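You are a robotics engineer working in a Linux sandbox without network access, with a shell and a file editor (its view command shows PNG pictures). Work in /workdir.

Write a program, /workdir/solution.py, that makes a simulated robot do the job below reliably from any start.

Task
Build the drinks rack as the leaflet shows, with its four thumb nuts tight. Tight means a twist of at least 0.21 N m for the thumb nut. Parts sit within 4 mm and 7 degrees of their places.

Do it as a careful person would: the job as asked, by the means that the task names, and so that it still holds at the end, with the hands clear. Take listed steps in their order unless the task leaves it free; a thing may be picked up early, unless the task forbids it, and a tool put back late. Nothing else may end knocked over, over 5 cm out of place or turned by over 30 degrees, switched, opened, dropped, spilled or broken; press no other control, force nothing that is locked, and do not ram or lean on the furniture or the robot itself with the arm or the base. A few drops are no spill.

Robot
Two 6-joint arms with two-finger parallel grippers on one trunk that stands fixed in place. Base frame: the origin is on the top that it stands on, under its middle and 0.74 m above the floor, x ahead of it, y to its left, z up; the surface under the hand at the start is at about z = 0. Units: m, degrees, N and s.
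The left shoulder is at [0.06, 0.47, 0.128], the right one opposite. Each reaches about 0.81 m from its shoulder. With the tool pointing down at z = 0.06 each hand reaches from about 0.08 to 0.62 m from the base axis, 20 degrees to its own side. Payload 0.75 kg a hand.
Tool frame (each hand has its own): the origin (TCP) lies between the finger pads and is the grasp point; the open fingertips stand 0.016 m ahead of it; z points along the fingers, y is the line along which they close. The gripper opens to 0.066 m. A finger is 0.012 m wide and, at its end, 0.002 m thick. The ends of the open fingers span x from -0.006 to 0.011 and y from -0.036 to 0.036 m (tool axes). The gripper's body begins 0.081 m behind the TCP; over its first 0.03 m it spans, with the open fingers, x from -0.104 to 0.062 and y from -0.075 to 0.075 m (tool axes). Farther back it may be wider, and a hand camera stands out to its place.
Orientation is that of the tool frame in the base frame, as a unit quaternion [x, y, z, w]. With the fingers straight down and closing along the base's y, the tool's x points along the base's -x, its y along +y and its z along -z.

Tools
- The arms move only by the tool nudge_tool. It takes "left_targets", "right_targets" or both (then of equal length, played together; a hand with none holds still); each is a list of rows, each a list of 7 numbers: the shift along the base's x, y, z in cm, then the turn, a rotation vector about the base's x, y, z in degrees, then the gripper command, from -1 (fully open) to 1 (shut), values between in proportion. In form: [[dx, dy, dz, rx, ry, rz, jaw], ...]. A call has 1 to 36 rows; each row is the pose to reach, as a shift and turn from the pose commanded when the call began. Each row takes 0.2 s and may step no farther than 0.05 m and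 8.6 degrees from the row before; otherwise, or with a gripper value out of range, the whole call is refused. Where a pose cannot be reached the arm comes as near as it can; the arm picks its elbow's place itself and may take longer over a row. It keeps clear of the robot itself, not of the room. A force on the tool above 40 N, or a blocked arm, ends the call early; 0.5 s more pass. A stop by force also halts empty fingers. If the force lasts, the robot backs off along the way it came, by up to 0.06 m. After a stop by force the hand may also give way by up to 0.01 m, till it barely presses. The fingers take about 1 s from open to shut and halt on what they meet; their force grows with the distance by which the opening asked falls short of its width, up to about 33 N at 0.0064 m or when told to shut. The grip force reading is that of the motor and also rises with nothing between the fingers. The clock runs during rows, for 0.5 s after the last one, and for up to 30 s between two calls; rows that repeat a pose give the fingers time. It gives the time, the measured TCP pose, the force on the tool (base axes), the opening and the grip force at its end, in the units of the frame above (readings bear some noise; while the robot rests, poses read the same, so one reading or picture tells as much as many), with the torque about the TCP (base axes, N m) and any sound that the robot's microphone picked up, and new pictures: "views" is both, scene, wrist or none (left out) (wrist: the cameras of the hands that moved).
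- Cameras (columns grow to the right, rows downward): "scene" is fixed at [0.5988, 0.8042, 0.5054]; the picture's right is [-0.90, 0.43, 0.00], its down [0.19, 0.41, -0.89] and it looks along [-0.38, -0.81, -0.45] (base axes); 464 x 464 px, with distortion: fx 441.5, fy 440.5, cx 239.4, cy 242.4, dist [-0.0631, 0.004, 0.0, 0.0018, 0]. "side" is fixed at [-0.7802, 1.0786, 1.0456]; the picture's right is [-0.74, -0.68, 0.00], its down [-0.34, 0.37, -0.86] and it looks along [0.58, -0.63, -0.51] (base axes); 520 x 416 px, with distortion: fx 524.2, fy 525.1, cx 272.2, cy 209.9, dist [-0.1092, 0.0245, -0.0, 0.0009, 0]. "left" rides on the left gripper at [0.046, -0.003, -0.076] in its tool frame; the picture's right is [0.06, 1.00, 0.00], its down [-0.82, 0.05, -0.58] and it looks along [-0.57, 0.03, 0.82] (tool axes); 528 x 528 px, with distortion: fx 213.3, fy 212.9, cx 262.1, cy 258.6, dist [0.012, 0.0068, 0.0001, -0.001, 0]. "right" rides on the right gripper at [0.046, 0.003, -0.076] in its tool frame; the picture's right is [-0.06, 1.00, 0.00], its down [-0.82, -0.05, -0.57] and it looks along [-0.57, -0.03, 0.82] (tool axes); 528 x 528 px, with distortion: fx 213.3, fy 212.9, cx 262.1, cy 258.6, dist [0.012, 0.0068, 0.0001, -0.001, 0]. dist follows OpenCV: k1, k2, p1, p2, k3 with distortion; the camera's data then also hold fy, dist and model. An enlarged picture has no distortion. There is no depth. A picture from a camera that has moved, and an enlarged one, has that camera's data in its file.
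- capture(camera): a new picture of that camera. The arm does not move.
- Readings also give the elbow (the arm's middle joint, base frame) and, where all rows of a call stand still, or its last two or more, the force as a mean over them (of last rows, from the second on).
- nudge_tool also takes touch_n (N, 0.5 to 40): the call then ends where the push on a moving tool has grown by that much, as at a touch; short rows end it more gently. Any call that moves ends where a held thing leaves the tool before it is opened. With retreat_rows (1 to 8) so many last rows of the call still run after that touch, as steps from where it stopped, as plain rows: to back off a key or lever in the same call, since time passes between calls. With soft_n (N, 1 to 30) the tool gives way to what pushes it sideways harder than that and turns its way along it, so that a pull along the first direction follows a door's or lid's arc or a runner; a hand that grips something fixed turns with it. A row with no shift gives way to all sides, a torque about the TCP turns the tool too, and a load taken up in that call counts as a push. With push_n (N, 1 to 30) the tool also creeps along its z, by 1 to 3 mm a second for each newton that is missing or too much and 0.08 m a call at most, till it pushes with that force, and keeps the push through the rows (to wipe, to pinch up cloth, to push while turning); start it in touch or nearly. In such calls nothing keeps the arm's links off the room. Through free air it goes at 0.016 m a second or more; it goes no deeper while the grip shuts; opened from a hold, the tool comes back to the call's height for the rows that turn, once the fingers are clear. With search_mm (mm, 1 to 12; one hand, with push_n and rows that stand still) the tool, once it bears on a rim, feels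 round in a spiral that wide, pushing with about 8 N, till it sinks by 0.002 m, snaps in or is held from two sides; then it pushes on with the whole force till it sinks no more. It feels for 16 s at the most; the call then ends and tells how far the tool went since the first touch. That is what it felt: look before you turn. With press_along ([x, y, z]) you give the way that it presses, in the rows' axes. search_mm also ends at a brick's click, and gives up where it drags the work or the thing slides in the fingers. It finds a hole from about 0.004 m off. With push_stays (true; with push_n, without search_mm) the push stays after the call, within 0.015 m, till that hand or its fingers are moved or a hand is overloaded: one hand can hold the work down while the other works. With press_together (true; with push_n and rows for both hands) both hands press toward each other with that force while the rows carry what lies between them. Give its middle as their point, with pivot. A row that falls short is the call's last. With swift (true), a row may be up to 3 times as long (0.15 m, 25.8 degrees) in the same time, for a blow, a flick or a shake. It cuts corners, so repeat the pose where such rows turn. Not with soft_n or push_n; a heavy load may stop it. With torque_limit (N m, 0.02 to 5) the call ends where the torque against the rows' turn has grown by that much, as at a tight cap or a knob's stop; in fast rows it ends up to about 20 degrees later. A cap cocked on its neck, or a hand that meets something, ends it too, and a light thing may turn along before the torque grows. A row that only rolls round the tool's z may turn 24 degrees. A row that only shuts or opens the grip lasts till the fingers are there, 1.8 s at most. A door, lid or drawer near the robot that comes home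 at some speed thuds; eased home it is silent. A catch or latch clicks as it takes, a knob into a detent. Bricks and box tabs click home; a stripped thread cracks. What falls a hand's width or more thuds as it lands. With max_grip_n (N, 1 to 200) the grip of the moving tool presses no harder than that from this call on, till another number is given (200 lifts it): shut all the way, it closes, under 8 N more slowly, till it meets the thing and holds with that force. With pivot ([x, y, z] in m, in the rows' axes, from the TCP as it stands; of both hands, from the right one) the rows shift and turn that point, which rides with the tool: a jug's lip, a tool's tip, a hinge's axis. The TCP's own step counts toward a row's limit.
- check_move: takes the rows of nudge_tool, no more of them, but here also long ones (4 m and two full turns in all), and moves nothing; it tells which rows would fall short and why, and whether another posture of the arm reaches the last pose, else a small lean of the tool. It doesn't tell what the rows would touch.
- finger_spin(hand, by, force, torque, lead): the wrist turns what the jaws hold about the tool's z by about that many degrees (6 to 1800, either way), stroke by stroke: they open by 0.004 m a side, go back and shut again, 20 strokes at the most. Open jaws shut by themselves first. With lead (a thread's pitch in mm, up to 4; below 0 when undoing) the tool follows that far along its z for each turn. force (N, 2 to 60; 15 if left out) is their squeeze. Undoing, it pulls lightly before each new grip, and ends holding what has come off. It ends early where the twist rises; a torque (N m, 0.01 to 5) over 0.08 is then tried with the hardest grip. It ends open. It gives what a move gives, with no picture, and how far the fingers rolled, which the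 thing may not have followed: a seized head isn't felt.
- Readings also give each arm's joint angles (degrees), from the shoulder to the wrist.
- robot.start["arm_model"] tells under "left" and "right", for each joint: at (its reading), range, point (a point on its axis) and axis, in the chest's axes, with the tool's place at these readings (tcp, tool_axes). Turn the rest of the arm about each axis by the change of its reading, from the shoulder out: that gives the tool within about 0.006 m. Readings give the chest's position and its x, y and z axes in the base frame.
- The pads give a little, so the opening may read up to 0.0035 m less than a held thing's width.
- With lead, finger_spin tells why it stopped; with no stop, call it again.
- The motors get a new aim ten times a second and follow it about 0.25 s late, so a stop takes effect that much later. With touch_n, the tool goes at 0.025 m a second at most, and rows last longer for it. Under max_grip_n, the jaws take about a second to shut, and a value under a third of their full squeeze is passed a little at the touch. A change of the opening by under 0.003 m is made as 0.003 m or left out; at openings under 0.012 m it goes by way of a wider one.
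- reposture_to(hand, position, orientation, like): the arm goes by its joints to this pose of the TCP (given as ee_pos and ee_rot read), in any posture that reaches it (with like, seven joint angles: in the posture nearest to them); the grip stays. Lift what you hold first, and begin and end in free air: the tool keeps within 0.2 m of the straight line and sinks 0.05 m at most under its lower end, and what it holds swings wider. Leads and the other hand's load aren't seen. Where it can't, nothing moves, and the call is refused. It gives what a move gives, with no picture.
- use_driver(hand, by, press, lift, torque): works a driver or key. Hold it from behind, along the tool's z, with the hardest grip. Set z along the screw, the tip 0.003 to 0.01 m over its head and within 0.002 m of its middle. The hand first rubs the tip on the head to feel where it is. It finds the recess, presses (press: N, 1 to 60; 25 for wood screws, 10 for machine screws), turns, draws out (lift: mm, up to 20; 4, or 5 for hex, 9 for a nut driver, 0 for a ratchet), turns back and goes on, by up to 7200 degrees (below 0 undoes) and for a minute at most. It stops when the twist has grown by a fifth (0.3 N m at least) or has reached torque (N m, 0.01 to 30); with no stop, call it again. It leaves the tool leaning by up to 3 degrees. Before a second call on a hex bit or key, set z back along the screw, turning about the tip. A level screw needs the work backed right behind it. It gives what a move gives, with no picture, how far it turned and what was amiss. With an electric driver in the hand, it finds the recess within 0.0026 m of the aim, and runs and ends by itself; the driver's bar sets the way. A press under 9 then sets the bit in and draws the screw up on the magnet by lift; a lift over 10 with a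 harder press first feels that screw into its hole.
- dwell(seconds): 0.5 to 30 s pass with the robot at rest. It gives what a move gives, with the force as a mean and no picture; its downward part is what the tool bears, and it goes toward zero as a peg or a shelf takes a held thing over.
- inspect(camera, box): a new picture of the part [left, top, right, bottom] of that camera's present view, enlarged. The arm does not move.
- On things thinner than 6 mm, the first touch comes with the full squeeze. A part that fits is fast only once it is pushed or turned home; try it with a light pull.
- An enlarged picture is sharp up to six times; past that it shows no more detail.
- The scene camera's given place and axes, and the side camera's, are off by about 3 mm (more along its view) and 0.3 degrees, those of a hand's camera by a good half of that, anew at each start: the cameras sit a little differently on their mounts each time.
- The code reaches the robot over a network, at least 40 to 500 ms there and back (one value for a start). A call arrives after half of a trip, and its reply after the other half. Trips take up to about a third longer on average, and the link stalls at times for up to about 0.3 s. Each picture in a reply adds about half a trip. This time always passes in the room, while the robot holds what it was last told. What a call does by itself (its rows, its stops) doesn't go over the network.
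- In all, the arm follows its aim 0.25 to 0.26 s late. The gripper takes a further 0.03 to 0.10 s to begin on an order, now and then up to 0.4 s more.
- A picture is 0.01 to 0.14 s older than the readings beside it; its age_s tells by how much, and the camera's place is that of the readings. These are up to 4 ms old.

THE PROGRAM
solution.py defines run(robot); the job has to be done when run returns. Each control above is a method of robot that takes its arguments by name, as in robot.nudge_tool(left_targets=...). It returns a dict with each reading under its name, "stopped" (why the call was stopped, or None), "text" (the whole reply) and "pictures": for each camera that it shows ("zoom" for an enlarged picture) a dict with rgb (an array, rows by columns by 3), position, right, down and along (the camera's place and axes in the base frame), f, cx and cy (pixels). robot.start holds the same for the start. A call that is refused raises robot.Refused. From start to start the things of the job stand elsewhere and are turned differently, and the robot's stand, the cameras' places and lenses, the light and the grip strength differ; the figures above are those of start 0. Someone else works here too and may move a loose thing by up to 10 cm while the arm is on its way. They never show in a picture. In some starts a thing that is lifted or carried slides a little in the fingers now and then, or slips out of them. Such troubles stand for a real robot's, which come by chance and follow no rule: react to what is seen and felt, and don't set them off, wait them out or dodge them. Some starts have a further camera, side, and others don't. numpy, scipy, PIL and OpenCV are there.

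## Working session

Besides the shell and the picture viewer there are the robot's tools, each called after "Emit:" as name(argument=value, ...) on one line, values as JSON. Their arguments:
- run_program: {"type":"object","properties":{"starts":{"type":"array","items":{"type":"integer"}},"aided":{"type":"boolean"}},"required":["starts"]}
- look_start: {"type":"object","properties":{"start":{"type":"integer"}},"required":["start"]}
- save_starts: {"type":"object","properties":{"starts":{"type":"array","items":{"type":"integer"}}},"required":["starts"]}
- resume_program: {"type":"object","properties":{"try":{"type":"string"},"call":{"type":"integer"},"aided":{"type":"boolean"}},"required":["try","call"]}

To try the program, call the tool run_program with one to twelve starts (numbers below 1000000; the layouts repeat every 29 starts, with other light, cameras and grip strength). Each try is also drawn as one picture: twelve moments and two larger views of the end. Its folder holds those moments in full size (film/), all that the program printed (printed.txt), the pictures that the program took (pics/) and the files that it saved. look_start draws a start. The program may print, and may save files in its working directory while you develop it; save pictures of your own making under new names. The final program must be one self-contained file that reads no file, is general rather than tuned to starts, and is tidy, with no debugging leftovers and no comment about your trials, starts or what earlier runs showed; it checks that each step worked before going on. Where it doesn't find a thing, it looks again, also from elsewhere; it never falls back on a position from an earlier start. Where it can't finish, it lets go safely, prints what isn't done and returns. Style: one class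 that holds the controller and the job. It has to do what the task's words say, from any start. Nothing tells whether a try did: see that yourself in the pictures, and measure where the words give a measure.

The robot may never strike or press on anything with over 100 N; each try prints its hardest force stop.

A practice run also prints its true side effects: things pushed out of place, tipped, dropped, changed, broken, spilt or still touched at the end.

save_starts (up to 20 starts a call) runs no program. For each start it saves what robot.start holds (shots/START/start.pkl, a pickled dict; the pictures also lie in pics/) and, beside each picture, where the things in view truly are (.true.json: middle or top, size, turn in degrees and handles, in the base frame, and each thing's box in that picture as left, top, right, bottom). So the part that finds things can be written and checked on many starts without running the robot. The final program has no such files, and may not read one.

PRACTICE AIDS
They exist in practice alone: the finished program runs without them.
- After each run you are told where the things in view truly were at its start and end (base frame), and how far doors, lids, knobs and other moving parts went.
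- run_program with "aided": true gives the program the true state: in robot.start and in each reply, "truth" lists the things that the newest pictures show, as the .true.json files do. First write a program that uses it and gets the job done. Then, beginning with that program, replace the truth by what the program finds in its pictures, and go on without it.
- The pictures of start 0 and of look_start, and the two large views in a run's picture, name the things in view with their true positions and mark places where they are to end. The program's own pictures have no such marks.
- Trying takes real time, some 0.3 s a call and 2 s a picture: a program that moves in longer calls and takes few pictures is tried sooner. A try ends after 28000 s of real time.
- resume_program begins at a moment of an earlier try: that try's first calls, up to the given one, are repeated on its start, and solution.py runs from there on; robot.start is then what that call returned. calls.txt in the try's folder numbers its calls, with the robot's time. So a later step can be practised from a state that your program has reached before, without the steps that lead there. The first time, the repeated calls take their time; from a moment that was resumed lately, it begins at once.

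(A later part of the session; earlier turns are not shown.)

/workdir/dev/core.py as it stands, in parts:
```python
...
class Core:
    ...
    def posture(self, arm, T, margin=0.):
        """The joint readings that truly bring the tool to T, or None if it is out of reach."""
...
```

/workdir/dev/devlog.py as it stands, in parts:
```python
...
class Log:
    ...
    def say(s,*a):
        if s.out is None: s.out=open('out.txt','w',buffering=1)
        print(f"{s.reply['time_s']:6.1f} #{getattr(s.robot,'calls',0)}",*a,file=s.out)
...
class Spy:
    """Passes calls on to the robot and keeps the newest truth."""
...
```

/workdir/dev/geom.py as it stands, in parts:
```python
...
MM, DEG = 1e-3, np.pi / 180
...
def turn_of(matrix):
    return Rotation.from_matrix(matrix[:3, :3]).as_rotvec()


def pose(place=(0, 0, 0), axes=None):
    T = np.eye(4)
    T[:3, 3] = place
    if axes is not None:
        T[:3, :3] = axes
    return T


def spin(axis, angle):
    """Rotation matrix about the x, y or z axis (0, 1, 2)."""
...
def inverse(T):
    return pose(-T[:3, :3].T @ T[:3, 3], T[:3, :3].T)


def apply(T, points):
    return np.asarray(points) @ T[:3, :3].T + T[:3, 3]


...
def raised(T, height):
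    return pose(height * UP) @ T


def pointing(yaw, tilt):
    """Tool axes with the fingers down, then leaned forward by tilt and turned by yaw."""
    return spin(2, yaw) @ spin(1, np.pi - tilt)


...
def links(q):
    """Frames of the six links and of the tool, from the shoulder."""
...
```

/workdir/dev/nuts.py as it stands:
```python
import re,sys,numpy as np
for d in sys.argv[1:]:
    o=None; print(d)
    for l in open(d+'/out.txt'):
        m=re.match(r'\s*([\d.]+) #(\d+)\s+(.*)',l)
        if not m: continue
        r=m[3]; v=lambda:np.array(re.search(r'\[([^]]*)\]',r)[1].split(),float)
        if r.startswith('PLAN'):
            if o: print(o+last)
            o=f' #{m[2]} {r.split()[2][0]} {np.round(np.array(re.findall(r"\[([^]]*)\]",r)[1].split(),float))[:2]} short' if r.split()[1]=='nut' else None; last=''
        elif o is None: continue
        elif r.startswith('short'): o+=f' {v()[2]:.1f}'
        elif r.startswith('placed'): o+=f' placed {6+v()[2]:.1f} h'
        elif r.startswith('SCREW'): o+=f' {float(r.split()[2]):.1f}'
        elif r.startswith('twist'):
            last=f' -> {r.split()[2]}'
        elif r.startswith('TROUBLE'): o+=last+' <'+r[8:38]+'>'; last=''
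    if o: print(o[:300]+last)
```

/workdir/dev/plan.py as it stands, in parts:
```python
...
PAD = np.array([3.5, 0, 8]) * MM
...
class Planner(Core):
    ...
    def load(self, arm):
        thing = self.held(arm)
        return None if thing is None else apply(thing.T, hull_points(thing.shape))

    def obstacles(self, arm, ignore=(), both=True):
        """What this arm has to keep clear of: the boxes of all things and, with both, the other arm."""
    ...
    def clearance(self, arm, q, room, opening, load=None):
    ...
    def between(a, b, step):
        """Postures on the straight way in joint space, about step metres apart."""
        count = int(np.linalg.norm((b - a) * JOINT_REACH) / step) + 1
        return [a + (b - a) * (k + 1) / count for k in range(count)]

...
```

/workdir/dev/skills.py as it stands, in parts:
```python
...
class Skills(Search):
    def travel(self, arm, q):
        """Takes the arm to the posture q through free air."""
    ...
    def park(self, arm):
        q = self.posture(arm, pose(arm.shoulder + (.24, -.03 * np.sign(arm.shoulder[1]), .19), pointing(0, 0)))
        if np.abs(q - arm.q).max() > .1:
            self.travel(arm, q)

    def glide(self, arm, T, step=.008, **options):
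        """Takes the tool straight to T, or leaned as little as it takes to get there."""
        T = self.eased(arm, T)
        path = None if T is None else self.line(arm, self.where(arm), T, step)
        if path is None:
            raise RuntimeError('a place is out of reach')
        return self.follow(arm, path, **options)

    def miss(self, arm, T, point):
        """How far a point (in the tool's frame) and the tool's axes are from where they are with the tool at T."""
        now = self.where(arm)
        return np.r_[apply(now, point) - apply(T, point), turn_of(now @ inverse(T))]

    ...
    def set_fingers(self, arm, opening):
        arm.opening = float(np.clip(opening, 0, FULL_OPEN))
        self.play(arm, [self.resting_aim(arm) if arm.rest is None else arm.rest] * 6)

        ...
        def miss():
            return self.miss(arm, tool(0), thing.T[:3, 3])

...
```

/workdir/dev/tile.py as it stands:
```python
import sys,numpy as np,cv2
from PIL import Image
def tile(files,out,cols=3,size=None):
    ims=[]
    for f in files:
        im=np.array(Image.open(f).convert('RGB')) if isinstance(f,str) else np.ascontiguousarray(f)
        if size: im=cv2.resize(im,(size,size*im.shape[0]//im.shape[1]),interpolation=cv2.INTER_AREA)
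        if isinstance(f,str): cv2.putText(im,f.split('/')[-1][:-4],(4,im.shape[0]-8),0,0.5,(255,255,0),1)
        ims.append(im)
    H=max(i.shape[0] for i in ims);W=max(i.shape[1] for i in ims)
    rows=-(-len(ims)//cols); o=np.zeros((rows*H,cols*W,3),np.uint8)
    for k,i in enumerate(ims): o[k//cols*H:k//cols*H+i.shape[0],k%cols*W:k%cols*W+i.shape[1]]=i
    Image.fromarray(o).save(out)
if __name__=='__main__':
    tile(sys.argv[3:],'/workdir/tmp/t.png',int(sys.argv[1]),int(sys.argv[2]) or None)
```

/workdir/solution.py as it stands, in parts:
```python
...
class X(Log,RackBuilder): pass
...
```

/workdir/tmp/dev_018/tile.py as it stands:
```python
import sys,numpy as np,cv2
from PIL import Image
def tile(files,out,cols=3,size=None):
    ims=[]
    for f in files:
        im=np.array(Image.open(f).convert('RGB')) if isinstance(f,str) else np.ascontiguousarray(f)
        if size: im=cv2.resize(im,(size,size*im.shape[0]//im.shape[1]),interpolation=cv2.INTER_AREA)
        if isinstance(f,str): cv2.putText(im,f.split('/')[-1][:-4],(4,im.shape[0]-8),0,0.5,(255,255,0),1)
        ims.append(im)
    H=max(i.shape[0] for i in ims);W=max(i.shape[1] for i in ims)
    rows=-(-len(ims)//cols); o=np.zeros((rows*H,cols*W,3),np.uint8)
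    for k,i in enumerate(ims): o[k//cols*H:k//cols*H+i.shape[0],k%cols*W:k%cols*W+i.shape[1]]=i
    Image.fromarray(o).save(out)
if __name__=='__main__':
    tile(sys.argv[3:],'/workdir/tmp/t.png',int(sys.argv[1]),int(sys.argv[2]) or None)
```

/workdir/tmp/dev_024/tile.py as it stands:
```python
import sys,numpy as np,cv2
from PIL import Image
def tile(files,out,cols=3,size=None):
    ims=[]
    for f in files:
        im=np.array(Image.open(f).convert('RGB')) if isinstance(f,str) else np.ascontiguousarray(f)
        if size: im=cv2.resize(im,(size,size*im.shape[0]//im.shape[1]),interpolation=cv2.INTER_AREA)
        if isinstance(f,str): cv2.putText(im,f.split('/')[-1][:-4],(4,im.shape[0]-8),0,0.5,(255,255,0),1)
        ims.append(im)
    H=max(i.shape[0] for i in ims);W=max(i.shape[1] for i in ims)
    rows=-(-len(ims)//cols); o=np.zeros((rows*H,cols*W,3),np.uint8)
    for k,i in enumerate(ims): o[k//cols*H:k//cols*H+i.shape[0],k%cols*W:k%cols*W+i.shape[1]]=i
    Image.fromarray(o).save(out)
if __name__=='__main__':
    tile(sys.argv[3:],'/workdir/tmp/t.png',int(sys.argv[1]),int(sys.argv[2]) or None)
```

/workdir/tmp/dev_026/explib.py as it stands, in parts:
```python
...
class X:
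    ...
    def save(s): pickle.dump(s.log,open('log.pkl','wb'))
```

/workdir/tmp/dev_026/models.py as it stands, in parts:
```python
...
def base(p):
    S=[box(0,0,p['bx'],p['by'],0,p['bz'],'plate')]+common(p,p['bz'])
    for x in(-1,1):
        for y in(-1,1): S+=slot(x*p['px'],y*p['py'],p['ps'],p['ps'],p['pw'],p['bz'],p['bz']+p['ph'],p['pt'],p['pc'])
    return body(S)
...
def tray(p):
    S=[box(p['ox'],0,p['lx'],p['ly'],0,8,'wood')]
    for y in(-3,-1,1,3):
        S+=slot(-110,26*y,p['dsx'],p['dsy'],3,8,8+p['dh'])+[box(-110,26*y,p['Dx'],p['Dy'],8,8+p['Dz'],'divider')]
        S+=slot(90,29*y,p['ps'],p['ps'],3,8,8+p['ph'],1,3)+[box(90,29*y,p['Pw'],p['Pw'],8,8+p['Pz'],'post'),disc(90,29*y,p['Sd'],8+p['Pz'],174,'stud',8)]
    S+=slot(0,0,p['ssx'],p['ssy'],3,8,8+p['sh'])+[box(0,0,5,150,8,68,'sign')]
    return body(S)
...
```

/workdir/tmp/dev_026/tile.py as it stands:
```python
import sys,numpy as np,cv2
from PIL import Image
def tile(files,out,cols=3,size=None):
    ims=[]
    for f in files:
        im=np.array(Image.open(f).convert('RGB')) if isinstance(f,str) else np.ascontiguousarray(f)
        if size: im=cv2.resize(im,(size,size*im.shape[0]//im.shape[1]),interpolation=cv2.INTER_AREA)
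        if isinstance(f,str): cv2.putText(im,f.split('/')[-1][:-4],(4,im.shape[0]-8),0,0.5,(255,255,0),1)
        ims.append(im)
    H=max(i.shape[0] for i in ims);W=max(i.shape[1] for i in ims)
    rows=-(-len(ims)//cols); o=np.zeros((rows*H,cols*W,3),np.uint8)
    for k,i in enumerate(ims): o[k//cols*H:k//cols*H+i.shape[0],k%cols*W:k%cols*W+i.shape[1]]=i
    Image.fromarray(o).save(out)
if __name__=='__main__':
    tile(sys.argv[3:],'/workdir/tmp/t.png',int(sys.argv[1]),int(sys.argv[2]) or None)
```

View /workdir/tmp/t.png

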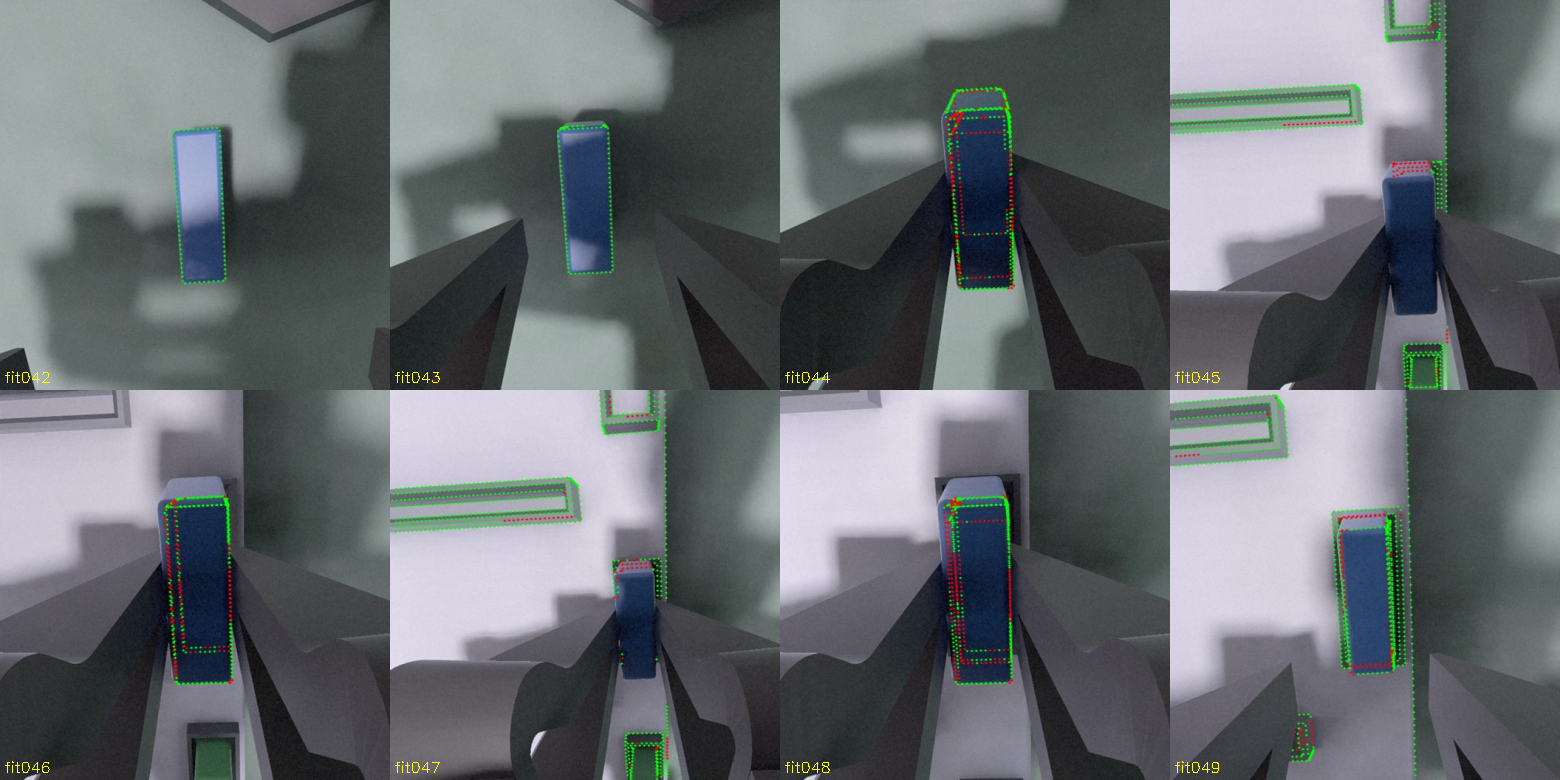

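```bash
cd /workdir; cat dev/slides.py; python3 dev/slides.py runs/0{1[5-9],2,3}*_start* 2>&1 | cut -c1-200 | tail -45; grep -l "left the tool\|slipped" runs/*/out.txt | while read f; do echo $f $(grep -c "PLAN" $f) $(grep "TROUBLE.*slipped" $f | cut -c1-60 | tr '\n' ';'); done; echo total plans; cat runs/0{1[5-9],2,3}*_start*/out.txt | grep -c PLAN
```

```text
import re,sys,glob,numpy as np
for d in sys.argv[1:]:
    ev=[];kind=None;n=0;carry=0
    for l in open(d+'/out.txt'):
        m=re.match(r'\s*([\d.]+) #(\d+)\s+(.*)',l)
        if not m: continue
        t=float(m[1]); r=m[3]
        if r.startswith('PLAN'): kind=r.split()[1]; tilt=r.split()[4]
        if r.startswith('gripped'): t0=t; last=np.zeros(6); n+=1; k=0
        if r.startswith('in hand') and not r.startswith('in hand 2'):
            v=np.array(re.search(r'\[(.*)\]',r)[1].split(),float); k+=1
            if np.linalg.norm((v-last)[:3])>5: ev.append(f'{kind}#{n} t={t0:.0f}+{t-t0:.0f} look{k} {np.round((v-last)[[0,2,4]],0)}')
            last=v
        if 'left the tool' in r: ev.append(f'{kind}#{n} t={t0:.0f}+{t-t0:.0f} OUT')
    print(d,n,'grips:','; '.join(ev))
Traceback (most recent call last):
  File "/workdir/dev/slides.py", line 11, in <module>
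    v=np.array(re.search(r'\[(.*)\]',r)[1].split(),float); k+=1
ValueError: could not convert string to float: '-0.09]'
runs/022_start3/out.txt 0
runs/023_start3/out.txt 0
runs/025_start1/out.txt 14
runs/025_start13/out.txt 14
runs/025_start4/out.txt 12 547.0 #384 TROUBLE the nut slipped out of the fingers;
runs/025_start6/out.txt 13 552.4 #325 TROUBLE the deck slipped out of the fingers;
runs/025_start8/out.txt 12
runs/025_start9/out.txt 10 502.7 #338 TROUBLE the deck slipped out of the fingers;
runs/026_start9/out.txt 1
runs/030_start0/out.txt 18 551.8 #455 TROUBLE the deck slipped out of the fingers;1497.7 #1217 TROUBLE the nut slipped out of the fingers;
total plans
378
```

```bash
cd /workdir; f(){ grep -v "true in hand\|head pan" $1; }; f runs/030_start0/out.txt | grep -B8 -A3 "TROUBLE the nut slipped" | cut -c1-200 | head -16; ls runs/030_start0/film | head -20; cat runs/030_start0/printed.txt | head
```

```text
1466.4 #1199 PLAN nut right tilt 0 0.028 0.0 False [169.51  -0.09  -1.32] [ 411.88 -206.27  178.78]
1479.5 #1202   pic231 right nut score 0.85 n 144 surprise 1.9 [-0.12  0.73  1.61 -0.56  2.65 -3.58] 
1481.8 #1204   pic232 right nut score 0.71 n 146 surprise 0.8 [ 0.08  0.32  0.5  -0.24 -1.1   1.25] 
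1485.0 #1207   lined up [ 0.03 -0.04  0.36 -0.05  0.12 -0.09]
1487.8 #1209   gripped 0.0264 33.2 [-3.07 -0.97  0.09 -0.36  0.16  0.37]
1490.4 #1214   pic233 right nut score 0.82 n 179 surprise 0.6 [-0.17 -0.3  -1.3   0.54  0.01  0.25] 
1490.4 #1214   in hand [-0.33 -0.1  -0.75 -0.18  0.15  0.19]
1495.8 #1215   REPLY right stopped in row 20 (right hand): the held thing left the tool; the commanded pose is now the measured one []
1497.7 #1217 TROUBLE the nut slipped out of the fingers
1507.6 #1223   pic234 right base score 0.68 n 502 surprise 0.7 [-0.34 -0.41 -0.49 -0.03  0.12  0.  ] 
1507.6 #1223   pic234 right tray score 0.77 n 394 surprise 0.2 [ 0.15 -0.26 -0.3  -0.02  0.01  0.  ] 
1511.3 #1226   pic235 right base score 0.74 n 512 surprise 0.6 [-0.14 -0.16 -0.02 -0.03  0.03  0.01] 
00_0s.png
01_57s.png
02_139s.png
03_226s.png
04_365s.png
05_564s.png
06_865s.png
07_1071s.png
08_1320s.png
09_1625s.png
10_2228s.png
11_2567s.png
Trying again: the deck slipped out of the fingers.
Trying again: the nut does not go in.
Trying again: the nut does not go in.
Trying again: the nut slipped out of the fingers.
Trying again: not found: nut.
Trying again: not found: nut.
Trying again: not found: nut.
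Trying again: not found: nut.
Trying again: not found: nut.
Trying again: not found: nut.
```

```bash
cd /workdir; sed -i "s/re.search(r'\\\\\[(.\*)\\\\\]',r)\[1\]/re.search(r'\\\\[([^\\\\]]*)\\\\]',r)[1]/" dev/slides.py; sed -i "s/if r.startswith('in hand') and not r.startswith('in hand 2'):/if r.startswith('in hand [') and r.count('[')==1:/" dev/slides.py; python3 dev/slides.py $(ls -d runs/02[4-9]_start* runs/030_start*) 2>&1 | cut -c1-260 | tail -32; ls -d runs/*/ | wc -l; python3 dev/tile.py 2 600 runs/030_start0/film/08_1320s.png runs/030_start0/film/09_1625s.png
```

```text
runs/024_start3 12 grips: 
runs/025_start0 19 grips: post#7 t=327+3 look1 [ 8. 27.  0.]; post#8 t=369+3 look1 [ 0. 10.  0.]
runs/025_start1 14 grips: nut#11 t=590+261 OUT
runs/025_start10 13 grips: 
runs/025_start11 1 grips: 
runs/025_start12 13 grips: divider#5 t=254+9 look1 [-3.  4. -7.]; deck#10 t=490+16 look2 [-1.  7.  0.]
runs/025_start13 14 grips: nut#11 t=600+193 OUT; nut#12 t=852+265 OUT; nut#12 t=852+281 OUT; nut#12 t=852+304 OUT; nut#12 t=852+326 OUT; nut#14 t=1292+265 OUT; nut#14 t=1292+287 OUT; nut#14 t=1292+309 OUT; nut#14 t=1292+333 OUT
runs/025_start14 11 grips: 
runs/025_start2 11 grips: post#9 t=552+4 look1 [-1. -5. -0.]
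runs/025_start4 12 grips: deck#10 t=480+17 look2 [-1.  7. -1.]; nut#11 t=541+4 OUT
runs/025_start6 12 grips: deck#10 t=547+3 OUT; nut#12 t=664+325 OUT; nut#12 t=664+352 OUT; nut#12 t=664+378 OUT; nut#12 t=664+442 OUT; nut#12 t=664+470 OUT
runs/025_start8 11 grips: green#1 t=106+2 look1 [ 0.  9. -0.]; divider#4 t=222+19 look1 [ 1.  5. -1.]; nut#11 t=620+252 OUT
runs/025_start9 10 grips: post#6 t=314+28 look3 [15. 13. -0.]; post#8 t=406+10 look2 [-2.  6.  1.]; post#8 t=406+24 look3 [ 2. -5. -1.]; deck#10 t=490+12 OUT
runs/026_start9 1 grips: deck#1 t=489+31 look3 [ 2. 12.  0.]; deck#1 t=489+71 OUT
runs/027_start0 1 grips: 
runs/028_start0 1 grips: 
runs/029_start0 1 grips: 
runs/030_start0 18 grips: deck#11 t=544+5 OUT; nut#18 t=1488+8 OUT
runs/030_start11 26 grips: 
runs/030_start16 13 grips: post#10 t=512+3 look1 [-1. 13.  0.]
runs/030_start2 24 grips: 
runs/030_start22 22 grips: 
runs/030_start5 23 grips: divider#4 t=203+19 look1 [0. 5. 0.]; divider#5 t=270+15 look1 [-1. 10.  0.]
runs/030_start6 22 grips: 
runs/030_start9 24 grips: blue#2 t=142+3 look1 [-2. -7. -0.]
68
```

View /workdir/tmp/t.png

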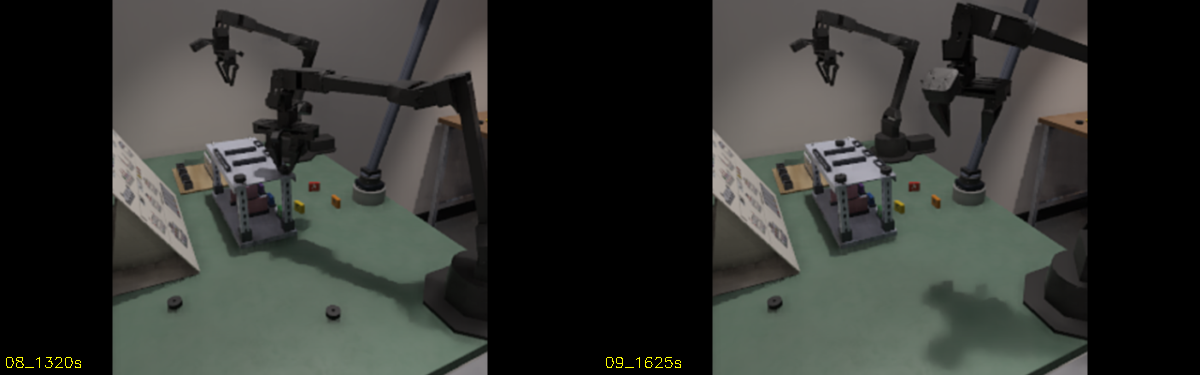

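```bash
cd /workdir; ls runs/025_start9/film runs/026_start9/film | tr '\n' ' '; python3 - <<'E'
from PIL import Image
import glob
ims=[]
for d in ('025_start9','026_start9','025_start4','025_start6'):
    f=sorted(glob.glob(f'/workdir/runs/{d}/film/*.png'))
    f=[x for x in f if x.split('/')[-1][0].isdigit()][-1]
    im=Image.open(f); w,h=im.size; print(f,w,h)
    ims.append(im.crop((int(w*.05),int(h*.25),int(w*.75),int(h*.85))).resize((390,335),Image.LANCZOS))
o=Image.new('RGB',(1560,335))
for k,i in enumerate(ims): o.paste(i,(390*k,0))
o.save('/workdir/tmp/t.png')
E
```

```text
runs/025_start9/film: 00_0s.png 01_53s.png 02_115s.png 03_159s.png 04_251s.png 05_393s.png 06_611s.png 07_795s.png 08_981s.png 09_1148s.png 10_1416s.png 11_1685s.png  runs/026_start9/film: 00_0s.png 01_41s.png 02_83s.png 03_128s.png 04_180s.png 05_251s.png 06_311s.png 07_442s.png 08_499s.png 09_506s.png 10_512s.png 11_562s.png /workdir/runs/025_start9/film/11_1685s.png 640 400
/workdir/runs/026_start9/film/11_562s.png 640 400
/workdir/runs/025_start4/film/11_717s.png 640 400
/workdir/runs/025_start6/film/11_1158s.png 640 400
```

View /workdir/tmp/t.png

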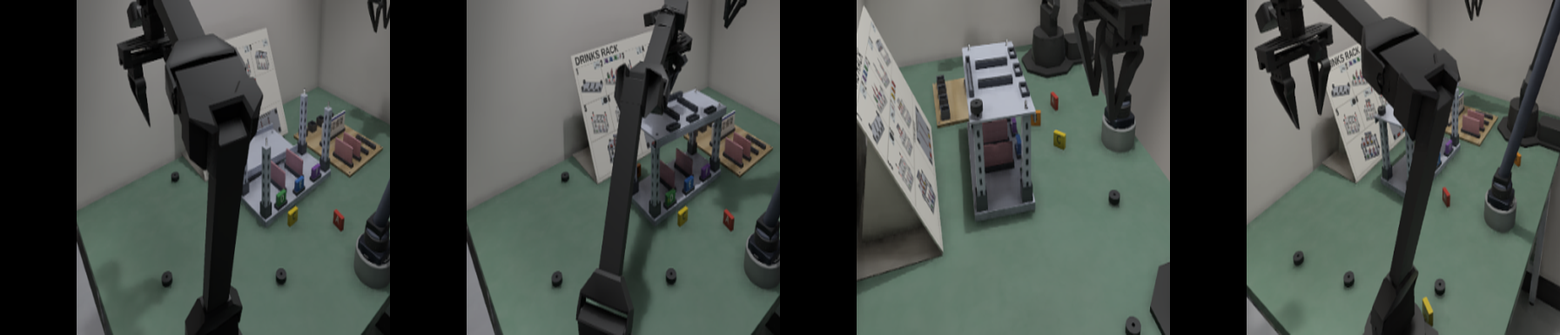

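```bash
cd /workdir; cp -r dev tmp/dev_031; cat > /tmp/tail.py <<'E'
def run(robot):
    s=X(Spy(robot)); rng=np.random.default_rng(1); out=[]
    try:
        s.base.T=s.tray.T=pose((5,5,0))
        for arm in s.arms: s.park(arm)
        for arm in s.arms:
            room=s.obstacles(arm,both=False)
            for f in ('centres','axes','halves'): setattr(room,f,getattr(room,f)[1:])
            n=0
            while n<230:
                c=arm.shoulder*[1,1,0] if n%4 else np.zeros(3)
                a=rng.uniform(-2.3,2.3); r=rng.uniform(.1,.23) if n%4 else rng.uniform(.06,.17)
                side=-np.sign(arm.shoulder[1])
                p=c+r*(np.array([np.sin(a),side*np.cos(a),0]) if n%4 else np.array([np.cos(a*.7),np.sin(a*.7),0]))+[0,0,rng.uniform(.018,.08)]
                T=pose(p,pointing(rng.uniform(0,2*np.pi),rng.uniform(-25,25)*DEG))
                q=s.posture(arm,T,3*DEG); q2=s.posture(arm,raised(T,.12),3*DEG)
                if q is None or q2 is None: continue
                g=s.clearance(arm,q,room,.04)
                if not -.005<g<.045: continue
                n+=1; o=links(arm.aim)[6]; rows=[]
                for k in s.between(arm.aim,q2,.12)+[q]:
                    L=links(k)[6]; rows.append([*(100*(L-o)[:3,3]).tolist(),*(turn_of(L@inverse(o))/DEG).tolist(),1-2*.04/.066])
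                try: t=robot.check_move(**{arm.name+'_targets':rows})
                except robot.Refused as e: t={'text':'REFUSED '+str(e)}
                if n<3: s.say({k:v for k,v in t.items() if k!='pictures'})
                out.append((arm.name,q,T,g,len(rows),t['text']))
        pickle.dump((out,[a.shoulder for a in s.arms]),open('cm.pkl','wb'))
    except Exception: s.say(traceback.format_exc())
E
python3 dev/build.py debug /tmp/tail.py
```

```text
(no output)
```

Emit:
run_program(starts=[6], aided=true)

```text
start 6: the program ran to its end; ended at 202 s after 464 calls; force stops 0; side effects: none; picture: runs/032_start6/film.png
truly, at the start (base frame, m): upper deck middle [0.394, 0.258, 0.015], turned 5.0 degrees; rack post middle [0.445, -0.303, 0.091], turned -90.0 degrees; bay divider middle [0.245, -0.312, 0.033], turned -90.0 degrees; rack post middle [0.445, -0.361, 0.091], turned -90.0 degrees; bay divider middle [0.245, -0.364, 0.033], turned -90.0 degrees; rack post middle [0.445, -0.419, 0.091], turned -90.0 degrees; bay divider middle [0.245, -0.416, 0.033], turned -90.0 degrees; rack post middle [0.445, -0.477, 0.091], turned -90.0 degrees; bay divider middle [0.245, -0.468, 0.033], turned -90.0 degrees; red bay tag middle [0.174, 0.041, 0.015], turned -33.0 degrees; orange bay tag middle [0.023, -0.262, 0.015], turned -31.0 degrees; yellow bay tag middle [0.055, 0.353, 0.015], turned -31.0 degrees; green bay tag middle [0.124, -0.106, 0.015], turned 133.0 degrees; blue bay tag middle [0.182, -0.232, 0.015], turned -138.0 degrees; purple bay tag middle [0.201, -0.08, 0.015], turned 58.0 degrees; drinks sign middle [0.355, -0.39, 0.038], turned -90.0 degrees
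truly, at the end (base frame, m): upper deck middle [0.394, 0.258, 0.015], turned 5.0 degrees; rack post middle [0.445, -0.303, 0.091], turned -90.0 degrees; bay divider middle [0.245, -0.312, 0.033], turned -90.0 degrees; rack post middle [0.445, -0.361, 0.091], turned -90.0 degrees; bay divider middle [0.245, -0.364, 0.033], turned -90.0 degrees; rack post middle [0.445, -0.419, 0.091], turned -90.0 degrees; bay divider middle [0.245, -0.416, 0.033], turned -90.0 degrees; rack post middle [0.445, -0.477, 0.091], turned -90.0 degrees; bay divider middle [0.245, -0.468, 0.033], turned -90.0 degrees; red bay tag middle [0.174, 0.041, 0.015], turned -33.0 degrees; orange bay tag middle [0.023, -0.262, 0.015], turned -31.0 degrees; yellow bay tag middle [0.055, 0.353, 0.015], turned -31.0 degrees; green bay tag middle [0.124, -0.106, 0.015], turned 133.0 degrees; blue bay tag middle [0.182, -0.232, 0.015], turned -138.0 degrees; purple bay tag middle [0.201, -0.08, 0.015], turned 58.0 degrees; drinks sign middle [0.355, -0.39, 0.038], turned -90.0 degrees
```

```bash
cd /workdir; cut -c1-900 runs/032_start6/out.txt | head -3; cd dev; cat > cm.py <<'E'
from job import *
import pickle,re,collections
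np.set_printoptions(precision=1,suppress=True,linewidth=200)
out,sh=pickle.load(open('/workdir/runs/032_start6/cm.pkl','rb'))
c=collections.Counter(re.sub(r'[-\d.]+','#',o[5])[:200] for o in out)
for k,v in c.most_common(6): print(v,repr(k))
rows=[]
for name,q,T,g,n,t in out:
    bad=bool(re.search(rf"row {n}: the arm would meet",t)) or ("robot's body" in t and f'{n}' in t)
    rows.append((g*1000,"robot's body" in t,abs(T[1,3])>.22))
rows=np.array(rows)
for ped in (1,0):
    for lo in range(-5,45,5):
        m=(rows[:,0]>=lo)&(rows[:,0]<lo+5)&(rows[:,2]==ped); print(ped,lo,m.sum(),rows[m,1].sum(),end=' | ')
    print()
E
python3 cm.py
```

```text
   9.7 #4 {'stopped': None, 'text': 'every row is in reach', 'every row is in reach': '', 'truth': [{'name': 'upper deck', 'centre': [0.394, 0.258, 0.015], 'size': [0.324, 0.15, 0.03], 'yaw': 5.0, 'tilt': 0, 'foot_top_z': [0.0, 0.03]}, {'name': 'rack post', 'centre': [0.445, -0.303, 0.091], 'size': [0.02, 0.02, 0.166], 'yaw': -90.0, 'tilt': 0, 'foot_top_z': [0.008, 0.174]}, {'name': 'bay divider', 'centre': [0.245, -0.312, 0.033], 'size': [0.005, 0.08, 0.05], 'yaw': -90.0, 'tilt': 0, 'foot_top_z': [0.008, 0.058]}, {'name': 'rack post', 'centre': [0.445, -0.361, 0.091], 'size': [0.02, 0.02, 0.166], 'yaw': -90.0, 'tilt': 0, 'foot_top_z': [0.008, 0.174]}, {'name': 'bay divider', 'centre': [0.245, -0.364, 0.033], 'size': [0.005, 0.08, 0.05], 'yaw': -90.0, 'tilt': 0, 'foot_top_z': [0.008, 0.058]}, {'name': 'rack post', 'centre': [0.445, -0.419, 0.091], 'size': [0.02, 0.02, 0.166], 'yaw': -90.
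   9.7 #4 {'stopped': None, 'text': 'every row is in reach', 'every row is in reach': '', 'truth': [{'name': 'upper deck', 'centre': [0.394, 0.258, 0.015], 'size': [0.324, 0.15, 0.03], 'yaw': 5.0, 'tilt': 0, 'foot_top_z': [0.0, 0.03]}, {'name': 'rack post', 'centre': [0.445, -0.303, 0.091], 'size': [0.02, 0.02, 0.166], 'yaw': -90.0, 'tilt': 0, 'foot_top_z': [0.008, 0.174]}, {'name': 'bay divider', 'centre': [0.245, -0.312, 0.033], 'size': [0.005, 0.08, 0.05], 'yaw': -90.0, 'tilt': 0, 'foot_top_z': [0.008, 0.058]}, {'name': 'rack post', 'centre': [0.445, -0.361, 0.091], 'size': [0.02, 0.02, 0.166], 'yaw': -90.0, 'tilt': 0, 'foot_top_z': [0.008, 0.174]}, {'name': 'bay divider', 'centre': [0.245, -0.364, 0.033], 'size': [0.005, 0.08, 0.05], 'yaw': -90.0, 'tilt': 0, 'foot_top_z': [0.008, 0.058]}, {'name': 'rack post', 'centre': [0.445, -0.419, 0.091], 'size': [0.02, 0.02, 0.166], 'yaw': -90.
   9.7 #4 {'stopped': None, 'text': "right hand would fall short: row 10 (row 10: the arm would meet the robot's body; short by 0.01 m and 0.0 degrees; no clear posture reaches the last pose from here; it does with the tool turned by [-4.0, 14.0, -2.0] degrees about the base axes)", 'right hand would fall short': "row 10 (row 10: the arm would meet the robot's body; short by 0.01 m and 0.0 degrees; no clear posture reaches the last pose from here; it does with the tool turned by [-4.0, 14.0, -2.0] degrees about the base axes)", 'truth': [{'name': 'upper deck', 'centre': [0.394, 0.258, 0.015], 'size': [0.324, 0.15, 0.03], 'yaw': 5.0, 'tilt': 0, 'foot_top_z': [0.0, 0.03]}, {'name': 'rack post', 'centre': [0.445, -0.303, 0.091], 'size': [0.02, 0.02, 0.166], 'yaw': -90.0, 'tilt': 0, 'foot_top_z': [0.008, 0.174]}, {'name': 'bay divider', 'centre': [0.245, -0.312, 0.033], 'size': [0.005, 0.08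,
213 'every row is in reach'
53 "left hand would fall short: row # (row #: the arm would meet the robot's body; short by # m and # degrees; no clear posture reaches the last pose from here)"
47 "right hand would fall short: row # (row #: the arm would meet the robot's body; short by # m and # degrees; no clear posture reaches the last pose from here)"
41 "left hand would fall short: row # (row #: the arm would meet the robot's body; short by # m and # degrees; no clear posture reaches the last pose from here; it does with the tool turned by [#, #, #] d"
23 "right hand would fall short: row # (row #: the arm would meet the robot's body; short by # m and # degrees; no clear posture reaches the last pose from here; it does with the tool turned by [#, #, #] "
11 'left hand would fall short: row #, #, # (row #: joint # at its end (# is at the shoulder); short by # m and # degrees; another posture of the arm reaches the last pose)'
1 -5 59 41.0 | 1 0 37 25.0 | 1 5 33 21.0 | 1 10 28 15.0 | 1 15 35 18.0 | 1 20 25 8.0 | 1 25 24 10.0 | 1 30 37 7.0 | 1 35 36 5.0 | 1 40 30 3.0 | 
0 -5 20 8.0 | 0 0 10 3.0 | 0 5 14 1.0 | 0 10 12 0.0 | 0 15 12 0.0 | 0 20 6 0.0 | 0 25 11 0.0 | 0 30 8 0.0 | 0 35 15 0.0 | 0 40 8 0.0 | 
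```

```bash
cd /workdir/dev; cat >> cm.py <<'E'
F=[];Y=[];S=[]
for name,q,T,g,n,t in out:
    if abs(T[1,3])<.22 or ('short' in t and 'body' not in t): continue
    s0=sh[name=='right']; L=pose(s0)@np.array(links(q)); f={}
    pts=dict(tip=(0,0,.016),tcp=(0,0,0),f40=(0,0,-.04),b=(0,0,-.095),b13=(0,0,-.13),b16=(0,0,-.16),w=(0,0,-.2),cam=(.048,0,-.085),mot=(-.096,0,-.11),mot2=(-.06,0,-.12))
    for k,p in pts.items():
        P=apply(L[6],p); f['r_'+k]=np.hypot(*(P-s0)[:2]); f['d_'+k]=np.linalg.norm(P-s0)
    for k,y,z in (('rail',.075,-.095),('fing',.03,0),('fing2',.045,-.06)):
        P=apply(L[6],[(0,y,z),(0,-y,z)]); f['r_'+k]=np.hypot(*(P-s0)[:,:2].T).min(); f['d_'+k]=np.linalg.norm(P-s0,axis=1).min()
    for j in range(6): f[f'q{j}']=q[j]; f[f'aq{j}']=abs(q[j])
    f['z']=T[2,3]; f['g']=g
    F.append(list(f.values())); Y.append('body' in t); m=re.search(r'short by ([\d.]+)',t); S.append(float(m[1]) if m else 0)
F=np.array(F);Y=np.array(Y);K=list(f); print(len(Y),Y.sum())
left=np.ones(len(Y),bool)
for it in range(6):
    best=[]
    for j,k in enumerate(K):
        for sg in (1,-1):
            v=sg*F[:,j]
            for th in np.unique(v[left]):
                m=left&(v<=th); best.append((Y[m].sum()-4*(~Y[m]).sum(),k,sg,sg*th,Y[m].sum(),(~Y[m]).sum(),j,th))
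    best.sort(reverse=True); b=best[0]; print(b[:6]); left&=~(b[2]*F[:,b[6]]<=b[7]); print('  left',Y[left].sum(),(~Y[left]).sum())
E
python3 cm.py | tail -13
```

```text
290 153
(np.int64(87), 'r_fing2', 1, np.float64(0.12351473559450589), np.int64(103), np.int64(4))
  left 50 133
(np.int64(8), 'q0', -1, np.float64(2.4904138237446074), np.int64(8), np.int64(0))
  left 42 133
(np.int64(7), 'd_f40', 1, np.float64(0.14386193104328313), np.int64(7), np.int64(0))
  left 35 133
(np.int64(3), 'r_fing', 1, np.float64(0.12303311158718705), np.int64(3), np.int64(0))
  left 32 133
(np.int64(2), 'q4', 1, np.float64(0.5442640264755008), np.int64(2), np.int64(0))
  left 30 133
(np.int64(1), 'r_w', 1, np.float64(0.09006744780389432), np.int64(1), np.int64(0))
  left 29 133
```

```bash
cd /workdir; f(){ grep -v "true in hand\|head pan" $1; }; f runs/030_start6/out.txt | awk '/PLAN yellow/{f=1} f' | cut -c1-330 | sed -n '17,26p'; cat runs/030_start6/printed.txt | cut -c1-300 | tail -4
```

```text
2551.2 #1509   REPLY left None ["left hand out of reach, approached as far as the arm can: row 1 (row 1: the arm would meet the robot's body; short by 0.011 m and 1.0 degrees)", 'stops so far: 1']
2554.2 #1511   REPLY left None ["left hand out of reach, approached as far as the arm can: row 1 (row 1: the arm would meet the robot's body; short by 0.011 m and 1.0 degrees)", 'stops so far: 1']
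2556.1 #1512   lined up [15.5  -8.69 31.51  0.27  0.21 -0.09]
2557.2 #1513   REPLY left None ["left hand out of reach, approached as far as the arm can: row 1 (row 1: the arm would meet the robot's body; short by 0.011 m and 1.0 degrees)", 'stops so far: 1']
2560.3 #1515   REPLY left None ["left hand out of reach, approached as far as the arm can: row 1 (row 1: the arm would meet the robot's body; short by 0.01 m and 1.0 degrees)", 'stops so far: 1']
2563.3 #1517   REPLY left None ["left hand out of reach, approached as far as the arm can: row 1 (row 1: the arm would meet the robot's body; short by 0.012 m and 1.0 degrees)", 'stops so far: 1']
2566.3 #1519   REPLY left None ["left hand out of reach, approached as far as the arm can: row 1 (row 1: the arm would meet the robot's body; short by 0.011 m and 1.0 degrees)", 'stops so far: 1']
2568.4 #1520   lined up [15.29 -8.48 31.3   0.38  0.19 -0.11]
2569.5 #1521   REPLY left None ["left hand out of reach, approached as far as the arm can: row 1 (row 1: the arm would meet the robot's body; short by 0.011 m and 1.0 degrees)", 'stops so far: 1']
2573.9 #1523   REPLY left None ['stops so far: 1']
Trying again: it found no way there; nothing moved.
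Trying again: it found no way there; nothing moved.
The left hand stays where it is: it found no way there; nothing moved.
Not done: yellow on the deck.
```

```bash
cd /workdir; cat runs/030_start*/out.txt | grep REPLY | grep -v "head pan'\]\|^.*None \['head pan[^]]*\]$" | sed -E 's/^ *[0-9.]+ #[0-9]+ +REPLY (left|right)//; s/(left|right) hand/H/g; s/-?[0-9]+(\.[0-9]+)?/#/g' | cut -c1-170 | sort | uniq -c | sort -rn | head; python3 dev/nuts.py runs/030_start2 | cut -c1-400
```

```text
    363  None ['head pan, tilt: [#, #]']
     42  None ["H out of reach, approached as far as the arm can: row # (row #: the arm would meet the robot's body; short by # m and # degrees)"]
     14  None ["H out of reach, approached as far as the arm can: row # (row #: the arm would meet the robot's body; short by # m and # degrees)", 'stops so far: #']
      6  None ['stops so far: #']
      2  stopped in row # (H): the held thing left the tool; the commanded pose is now the measured one []
      2  stopped in row # (H): the arm was blocked (arm near the robot's body); the commanded pose is now the measured one ['stops so far: #']
      1  None ['head pan, tilt: [#, #]', 'heard: thud']
runs/030_start2
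 #486 l [417. 135.] short 3.7 3.5 3.6 3.6 3.5 <the nut does not go in> -0.1 placed 5.2 h
 #610 l [416. 135.] short -2.5 placed 3.9 h 3.8 2.9 2.1 1.3 0.6 -0.2 -0.9 -1.7 -2.0 -> 0.355
 #791 l [305. 135.] short -2.2 placed 3.6 h 4.0 3.5 2.8 2.0 1.1 0.4 -0.4 -1.3 -1.8 -1.9 -1.8 -1.9 -1.9 -1.9 -> 0.105 <a nut does not get tight> -1.9 -1.9 -1.9 -2.0 -2.1 -> 0.31
 #1096 l [140.  30.] short -0.9 placed 5.0 h
 #1122 r [ 422. -155.] short -1.1 placed 5.3 h 5.2 4.5 3.6 2.8 2.1 1.3 0.6 -0.5 -0.2 -> 0.35
 #1295 l [140.  30.] short -0.7 placed 5.1 h
 #1325 r [ 306. -156.] short -1.2 placed 4.6 h 4.6 3.8 3.2 2.5 1.6 0.7 -0.2 -0.9 -1.3 -1.2 -> 0.32
```

```bash
cd /workdir; f(){ grep -v "true in hand\|head pan" $1; }; f runs/030_start2/out.txt | awk '{n=substr($2,2)+0} n>=880 && n<=1096' | grep "SCREW\|twist\|TROUBLE" | awk '/SCREW/{printf "\n%s ",$0; next} /twist/{printf "%s:%s ",$4,$5; next} {printf "\n%s",$0}' | sed 's/  */ /g' | cut -c1-420
```

```text
1309.2 #884 SCREW height 0.42 miss [-0.17 -0.4 -0.21 -0.21 -0.06 0.13] 0.027 28.2 11:-0.005 290:-0.01 
1332.6 #892 SCREW height -0.37 miss [-0.89 -0.42 0.31 0.04 -0.12 -0.95] 0.0263 27.6 11:-0.04 83:0.005 95:0.026 107:0.066 118:0.037 129:-0.003 141:-0.014 152:0.015 164:-0.015 176:0.033 187:-0.036 199:0.044 210:0.043 222:0.004 234:0.044 245:0.004 257:0.014 268:-0.005 280:0.025 291:-0.015 
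1372.8 #917 SCREW height -1.34 miss [ 0.08 -1.23 0.41 -0.03 -0.04 -1.11] 0.0266 28.3 12:-0.025 23:-0.014 35:0.065 46:0.065 57:0.105 63:0.054 74:0.115 80:0.167 85:0.155 91:0.144 96:0.165 101:0.175 107:0.205 110:0.227 113:0.227 116:0.246 119:0.247 122:0.251 125:0.216 128:0.235 
1411.6 #947 SCREW height -1.79 miss [ 0.13 0.3 -0.66 0.03 -0.14 0.16] 0.0266 27.9 11:0.205 15:0.205 18:0.246 21:0.255 25:0.245 28:0.22 
1435.0 #966 SCREW height -1.85 miss [ 0.19 0.07 0.03 0.03 0.02 -0.18] 0.027 27.6 11:0.095 17:0.2 
1448.3 #976 SCREW height -1.8 miss [ 0.66 0.14 -1.75 -0.13 -0.15 0.21] 0.027 27.6 11:0.095 16:0.245 20:0.235 23:0.295 27:0.28 30:0.285 
1470.0 #993 SCREW height -1.91 miss [ 0.19 1.22 -1.61 0.03 -0.31 0.12] 0.0266 28.2 11:0.125 16:0.135 21:0.215 25:0.241 28:0.254 32:0.229 35:0.055 
1491.9 #1010 SCREW height -1.91 miss [ 0.77 0.71 0.65 -0.05 -0.07 -0.05] 0.0266 27.9 11:0.175 17:0.085 22:0.225 25:0.245 28:0.24 32:0.23 
1511.0 #1025 SCREW height -1.9 miss [ 0.64 0.66 0.56 -0.13 -0.15 0.05] 0.0266 28.6 11:0.205 15:0.175 20:0.105 
1516.9 #1029 TROUBLE a nut does not get tight
1531.4 #1039 SCREW height -1.86 miss [ 0.16 -0.26 0.59 -0.13 -0.32 0.05] 0.0266 27.8 12:0.235 15:0.155 20:0.066 
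1544.4 #1049 SCREW height -1.89 miss [ 0.26 0.29 0.19 0.12 -0.08 0. ] 0.0266 27.9 11:0.21 15:0.225 18:0.205 21:0.145 
1559.1 #1061 SCREW height -1.92 miss [ 0.25 0.55 0.58 -0.12 0. -0.08] 0.0263 28.1 11:0.225 14:0.255 18:0.205 21:0.215 
1580.2 #1078 SCREW height -2.0 miss [ 0.24 -0.01 -1.73 -0.04 0.09 -0.2 ] 0.0263 27.7 11:0.26 15:0.245 18:0.235 
1595.3 #1090 SCREW height -2.07 miss [ 0.25 0.68 -1.11 0.2 0.17 -0.11] 0.0263 28.0 11:0.31 
```

```bash
cd /workdir; cat > /tmp/tail.py <<'E'
def run(robot):
    s=X(Spy(robot)); rng=np.random.default_rng(1)
    try:
        for arm in s.arms: s.park(arm)
        L,R=s.arms; best=[]
        for _ in range(20000):
            M=pose((rng.uniform(.15,.35),rng.uniform(-.05,.05),rng.uniform(.3,.45)),Rotation.random(random_state=rng).as_matrix())
            A=M@pose(-PAD); B=M@pose(axes=spin(2,np.pi/2)@spin(1,np.pi))@pose(-PAD+(0,0,-.003))
            qa,qb=s.posture(L,A,6*DEG),s.posture(R,B,6*DEG); qc=s.posture(R,B@pose((0,0,-.08)),4*DEG); qd=s.posture(L,A@pose((0,0,-.07)),4*DEG)
            if any(q is None for q in (qa,qb,qc,qd)): continue
            best.append((sum((q[3]/1.2)**2+(q[5]/3.5)**2+(max(0,.7-q[4])/.35)**2 for q in (qa,qb)),A,B,qa,qb,qc))
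        best.sort(key=lambda b:b[0]); s.say(len(best)); c,A,B,qa,qb,qc=best[0]; s.say(c,A,B,qa/DEG,qb/DEG)
        L.opening=.027; s.travel(L,qa); R.opening=.046; s.travel(R,qc)
        for d in (.04,.025,.015,.008,0):
            r=s.glide(R,B@pose((0,0,-d))); s.say(d,r,s.miss(R,B,PAD)*U)
        s.set_fingers(R,.027); s.say(R.width); s.peek(A[:3,3],'meet',50)
        s.set_fingers(L,.046); s.say(s.glide(L,A@pose((0,0,-.06))))
    except Exception: s.say(traceback.format_exc())
E
python3 dev/build.py debug /tmp/tail.py
```

```text
(no output)
```

Emit:
run_program(starts=[6], aided=true)

```text
start 6: the program ran to its end; ended at 38 s after 15 calls; force stops 0; side effects: none; picture: runs/033_start6/film.png
truly, at the start (base frame, m): upper deck middle [0.394, 0.258, 0.015], turned 5.0 degrees; rack post middle [0.445, -0.303, 0.091], turned -90.0 degrees; bay divider middle [0.245, -0.312, 0.033], turned -90.0 degrees; rack post middle [0.445, -0.361, 0.091], turned -90.0 degrees; bay divider middle [0.245, -0.364, 0.033], turned -90.0 degrees; rack post middle [0.445, -0.419, 0.091], turned -90.0 degrees; bay divider middle [0.245, -0.416, 0.033], turned -90.0 degrees; rack post middle [0.445, -0.477, 0.091], turned -90.0 degrees; bay divider middle [0.245, -0.468, 0.033], turned -90.0 degrees; red bay tag middle [0.174, 0.041, 0.015], turned -33.0 degrees; orange bay tag middle [0.023, -0.262, 0.015], turned -31.0 degrees; yellow bay tag middle [0.055, 0.353, 0.015], turned -31.0 degrees; green bay tag middle [0.124, -0.106, 0.015], turned 133.0 degrees; blue bay tag middle [0.182, -0.232, 0.015], turned -138.0 degrees; purple bay tag middle [0.201, -0.08, 0.015], turned 58.0 degrees; drinks sign middle [0.355, -0.39, 0.038], turned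 -90.0 degrees
truly, at the end (base frame, m): upper deck middle [0.394, 0.258, 0.015], turned 5.0 degrees; rack post middle [0.445, -0.303, 0.091], turned -90.0 degrees; bay divider middle [0.245, -0.312, 0.033], turned -90.0 degrees; rack post middle [0.445, -0.361, 0.091], turned -90.0 degrees; bay divider middle [0.245, -0.364, 0.033], turned -90.0 degrees; rack post middle [0.445, -0.419, 0.091], turned -90.0 degrees; bay divider middle [0.245, -0.416, 0.033], turned -90.0 degrees; rack post middle [0.445, -0.477, 0.091], turned -90.0 degrees; bay divider middle [0.245, -0.468, 0.033], turned -90.0 degrees; red bay tag middle [0.174, 0.041, 0.015], turned -33.0 degrees; orange bay tag middle [0.023, -0.262, 0.015], turned -31.0 degrees; yellow bay tag middle [0.055, 0.353, 0.015], turned -31.0 degrees; green bay tag middle [0.124, -0.106, 0.015], turned 133.0 degrees; blue bay tag middle [0.182, -0.232, 0.015], turned -138.0 degrees; purple bay tag middle [0.201, -0.08, 0.015], turned 58.0 degrees; drinks sign middle [0.355, -0.39, 0.038], turned -90.0 degrees
```

```bash
cd /workdir; cut -c1-300 runs/033_start6/out.txt
```

```text
   9.7 #4 1787
   9.7 #4 2.7468460833504342 [[ 0.2   0.82  0.54  0.31]
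 [ 0.42  0.43 -0.8  -0.02]
 [-0.88  0.39 -0.26  0.44]
 [ 0.    0.    0.    1.  ]] [[-0.82 -0.2  -0.54  0.33]
 [-0.43 -0.42  0.8  -0.03]
 [-0.39  0.88  0.26  0.43]
 [ 0.    0.    0.    1.  ]] [-66.43   1.26 -13.41  21.6   29.19   1.85] [ 36.7   22.01 -21.17 105.09  87.88 -25.18]
  25.2 #7 0.04 True [ 21.23 -31.52 -10.01  -0.03   0.34   0.06]
  26.7 #8 0.025 True [ 12.4  -20.25  -5.04   0.35  -0.21   0.28]
  28.0 #9 0.015 True [  8.82 -12.51  -4.53   0.15   0.04   0.03]
  29.1 #10 0.008 True [ 4.22 -6.23 -2.73  0.11  0.1   0.12]
  30.2 #11 0 True [ 0.22 -0.21  1.07  0.15  0.04  0.03]
  32.3 #12 0.027
  37.9 #15 True
```

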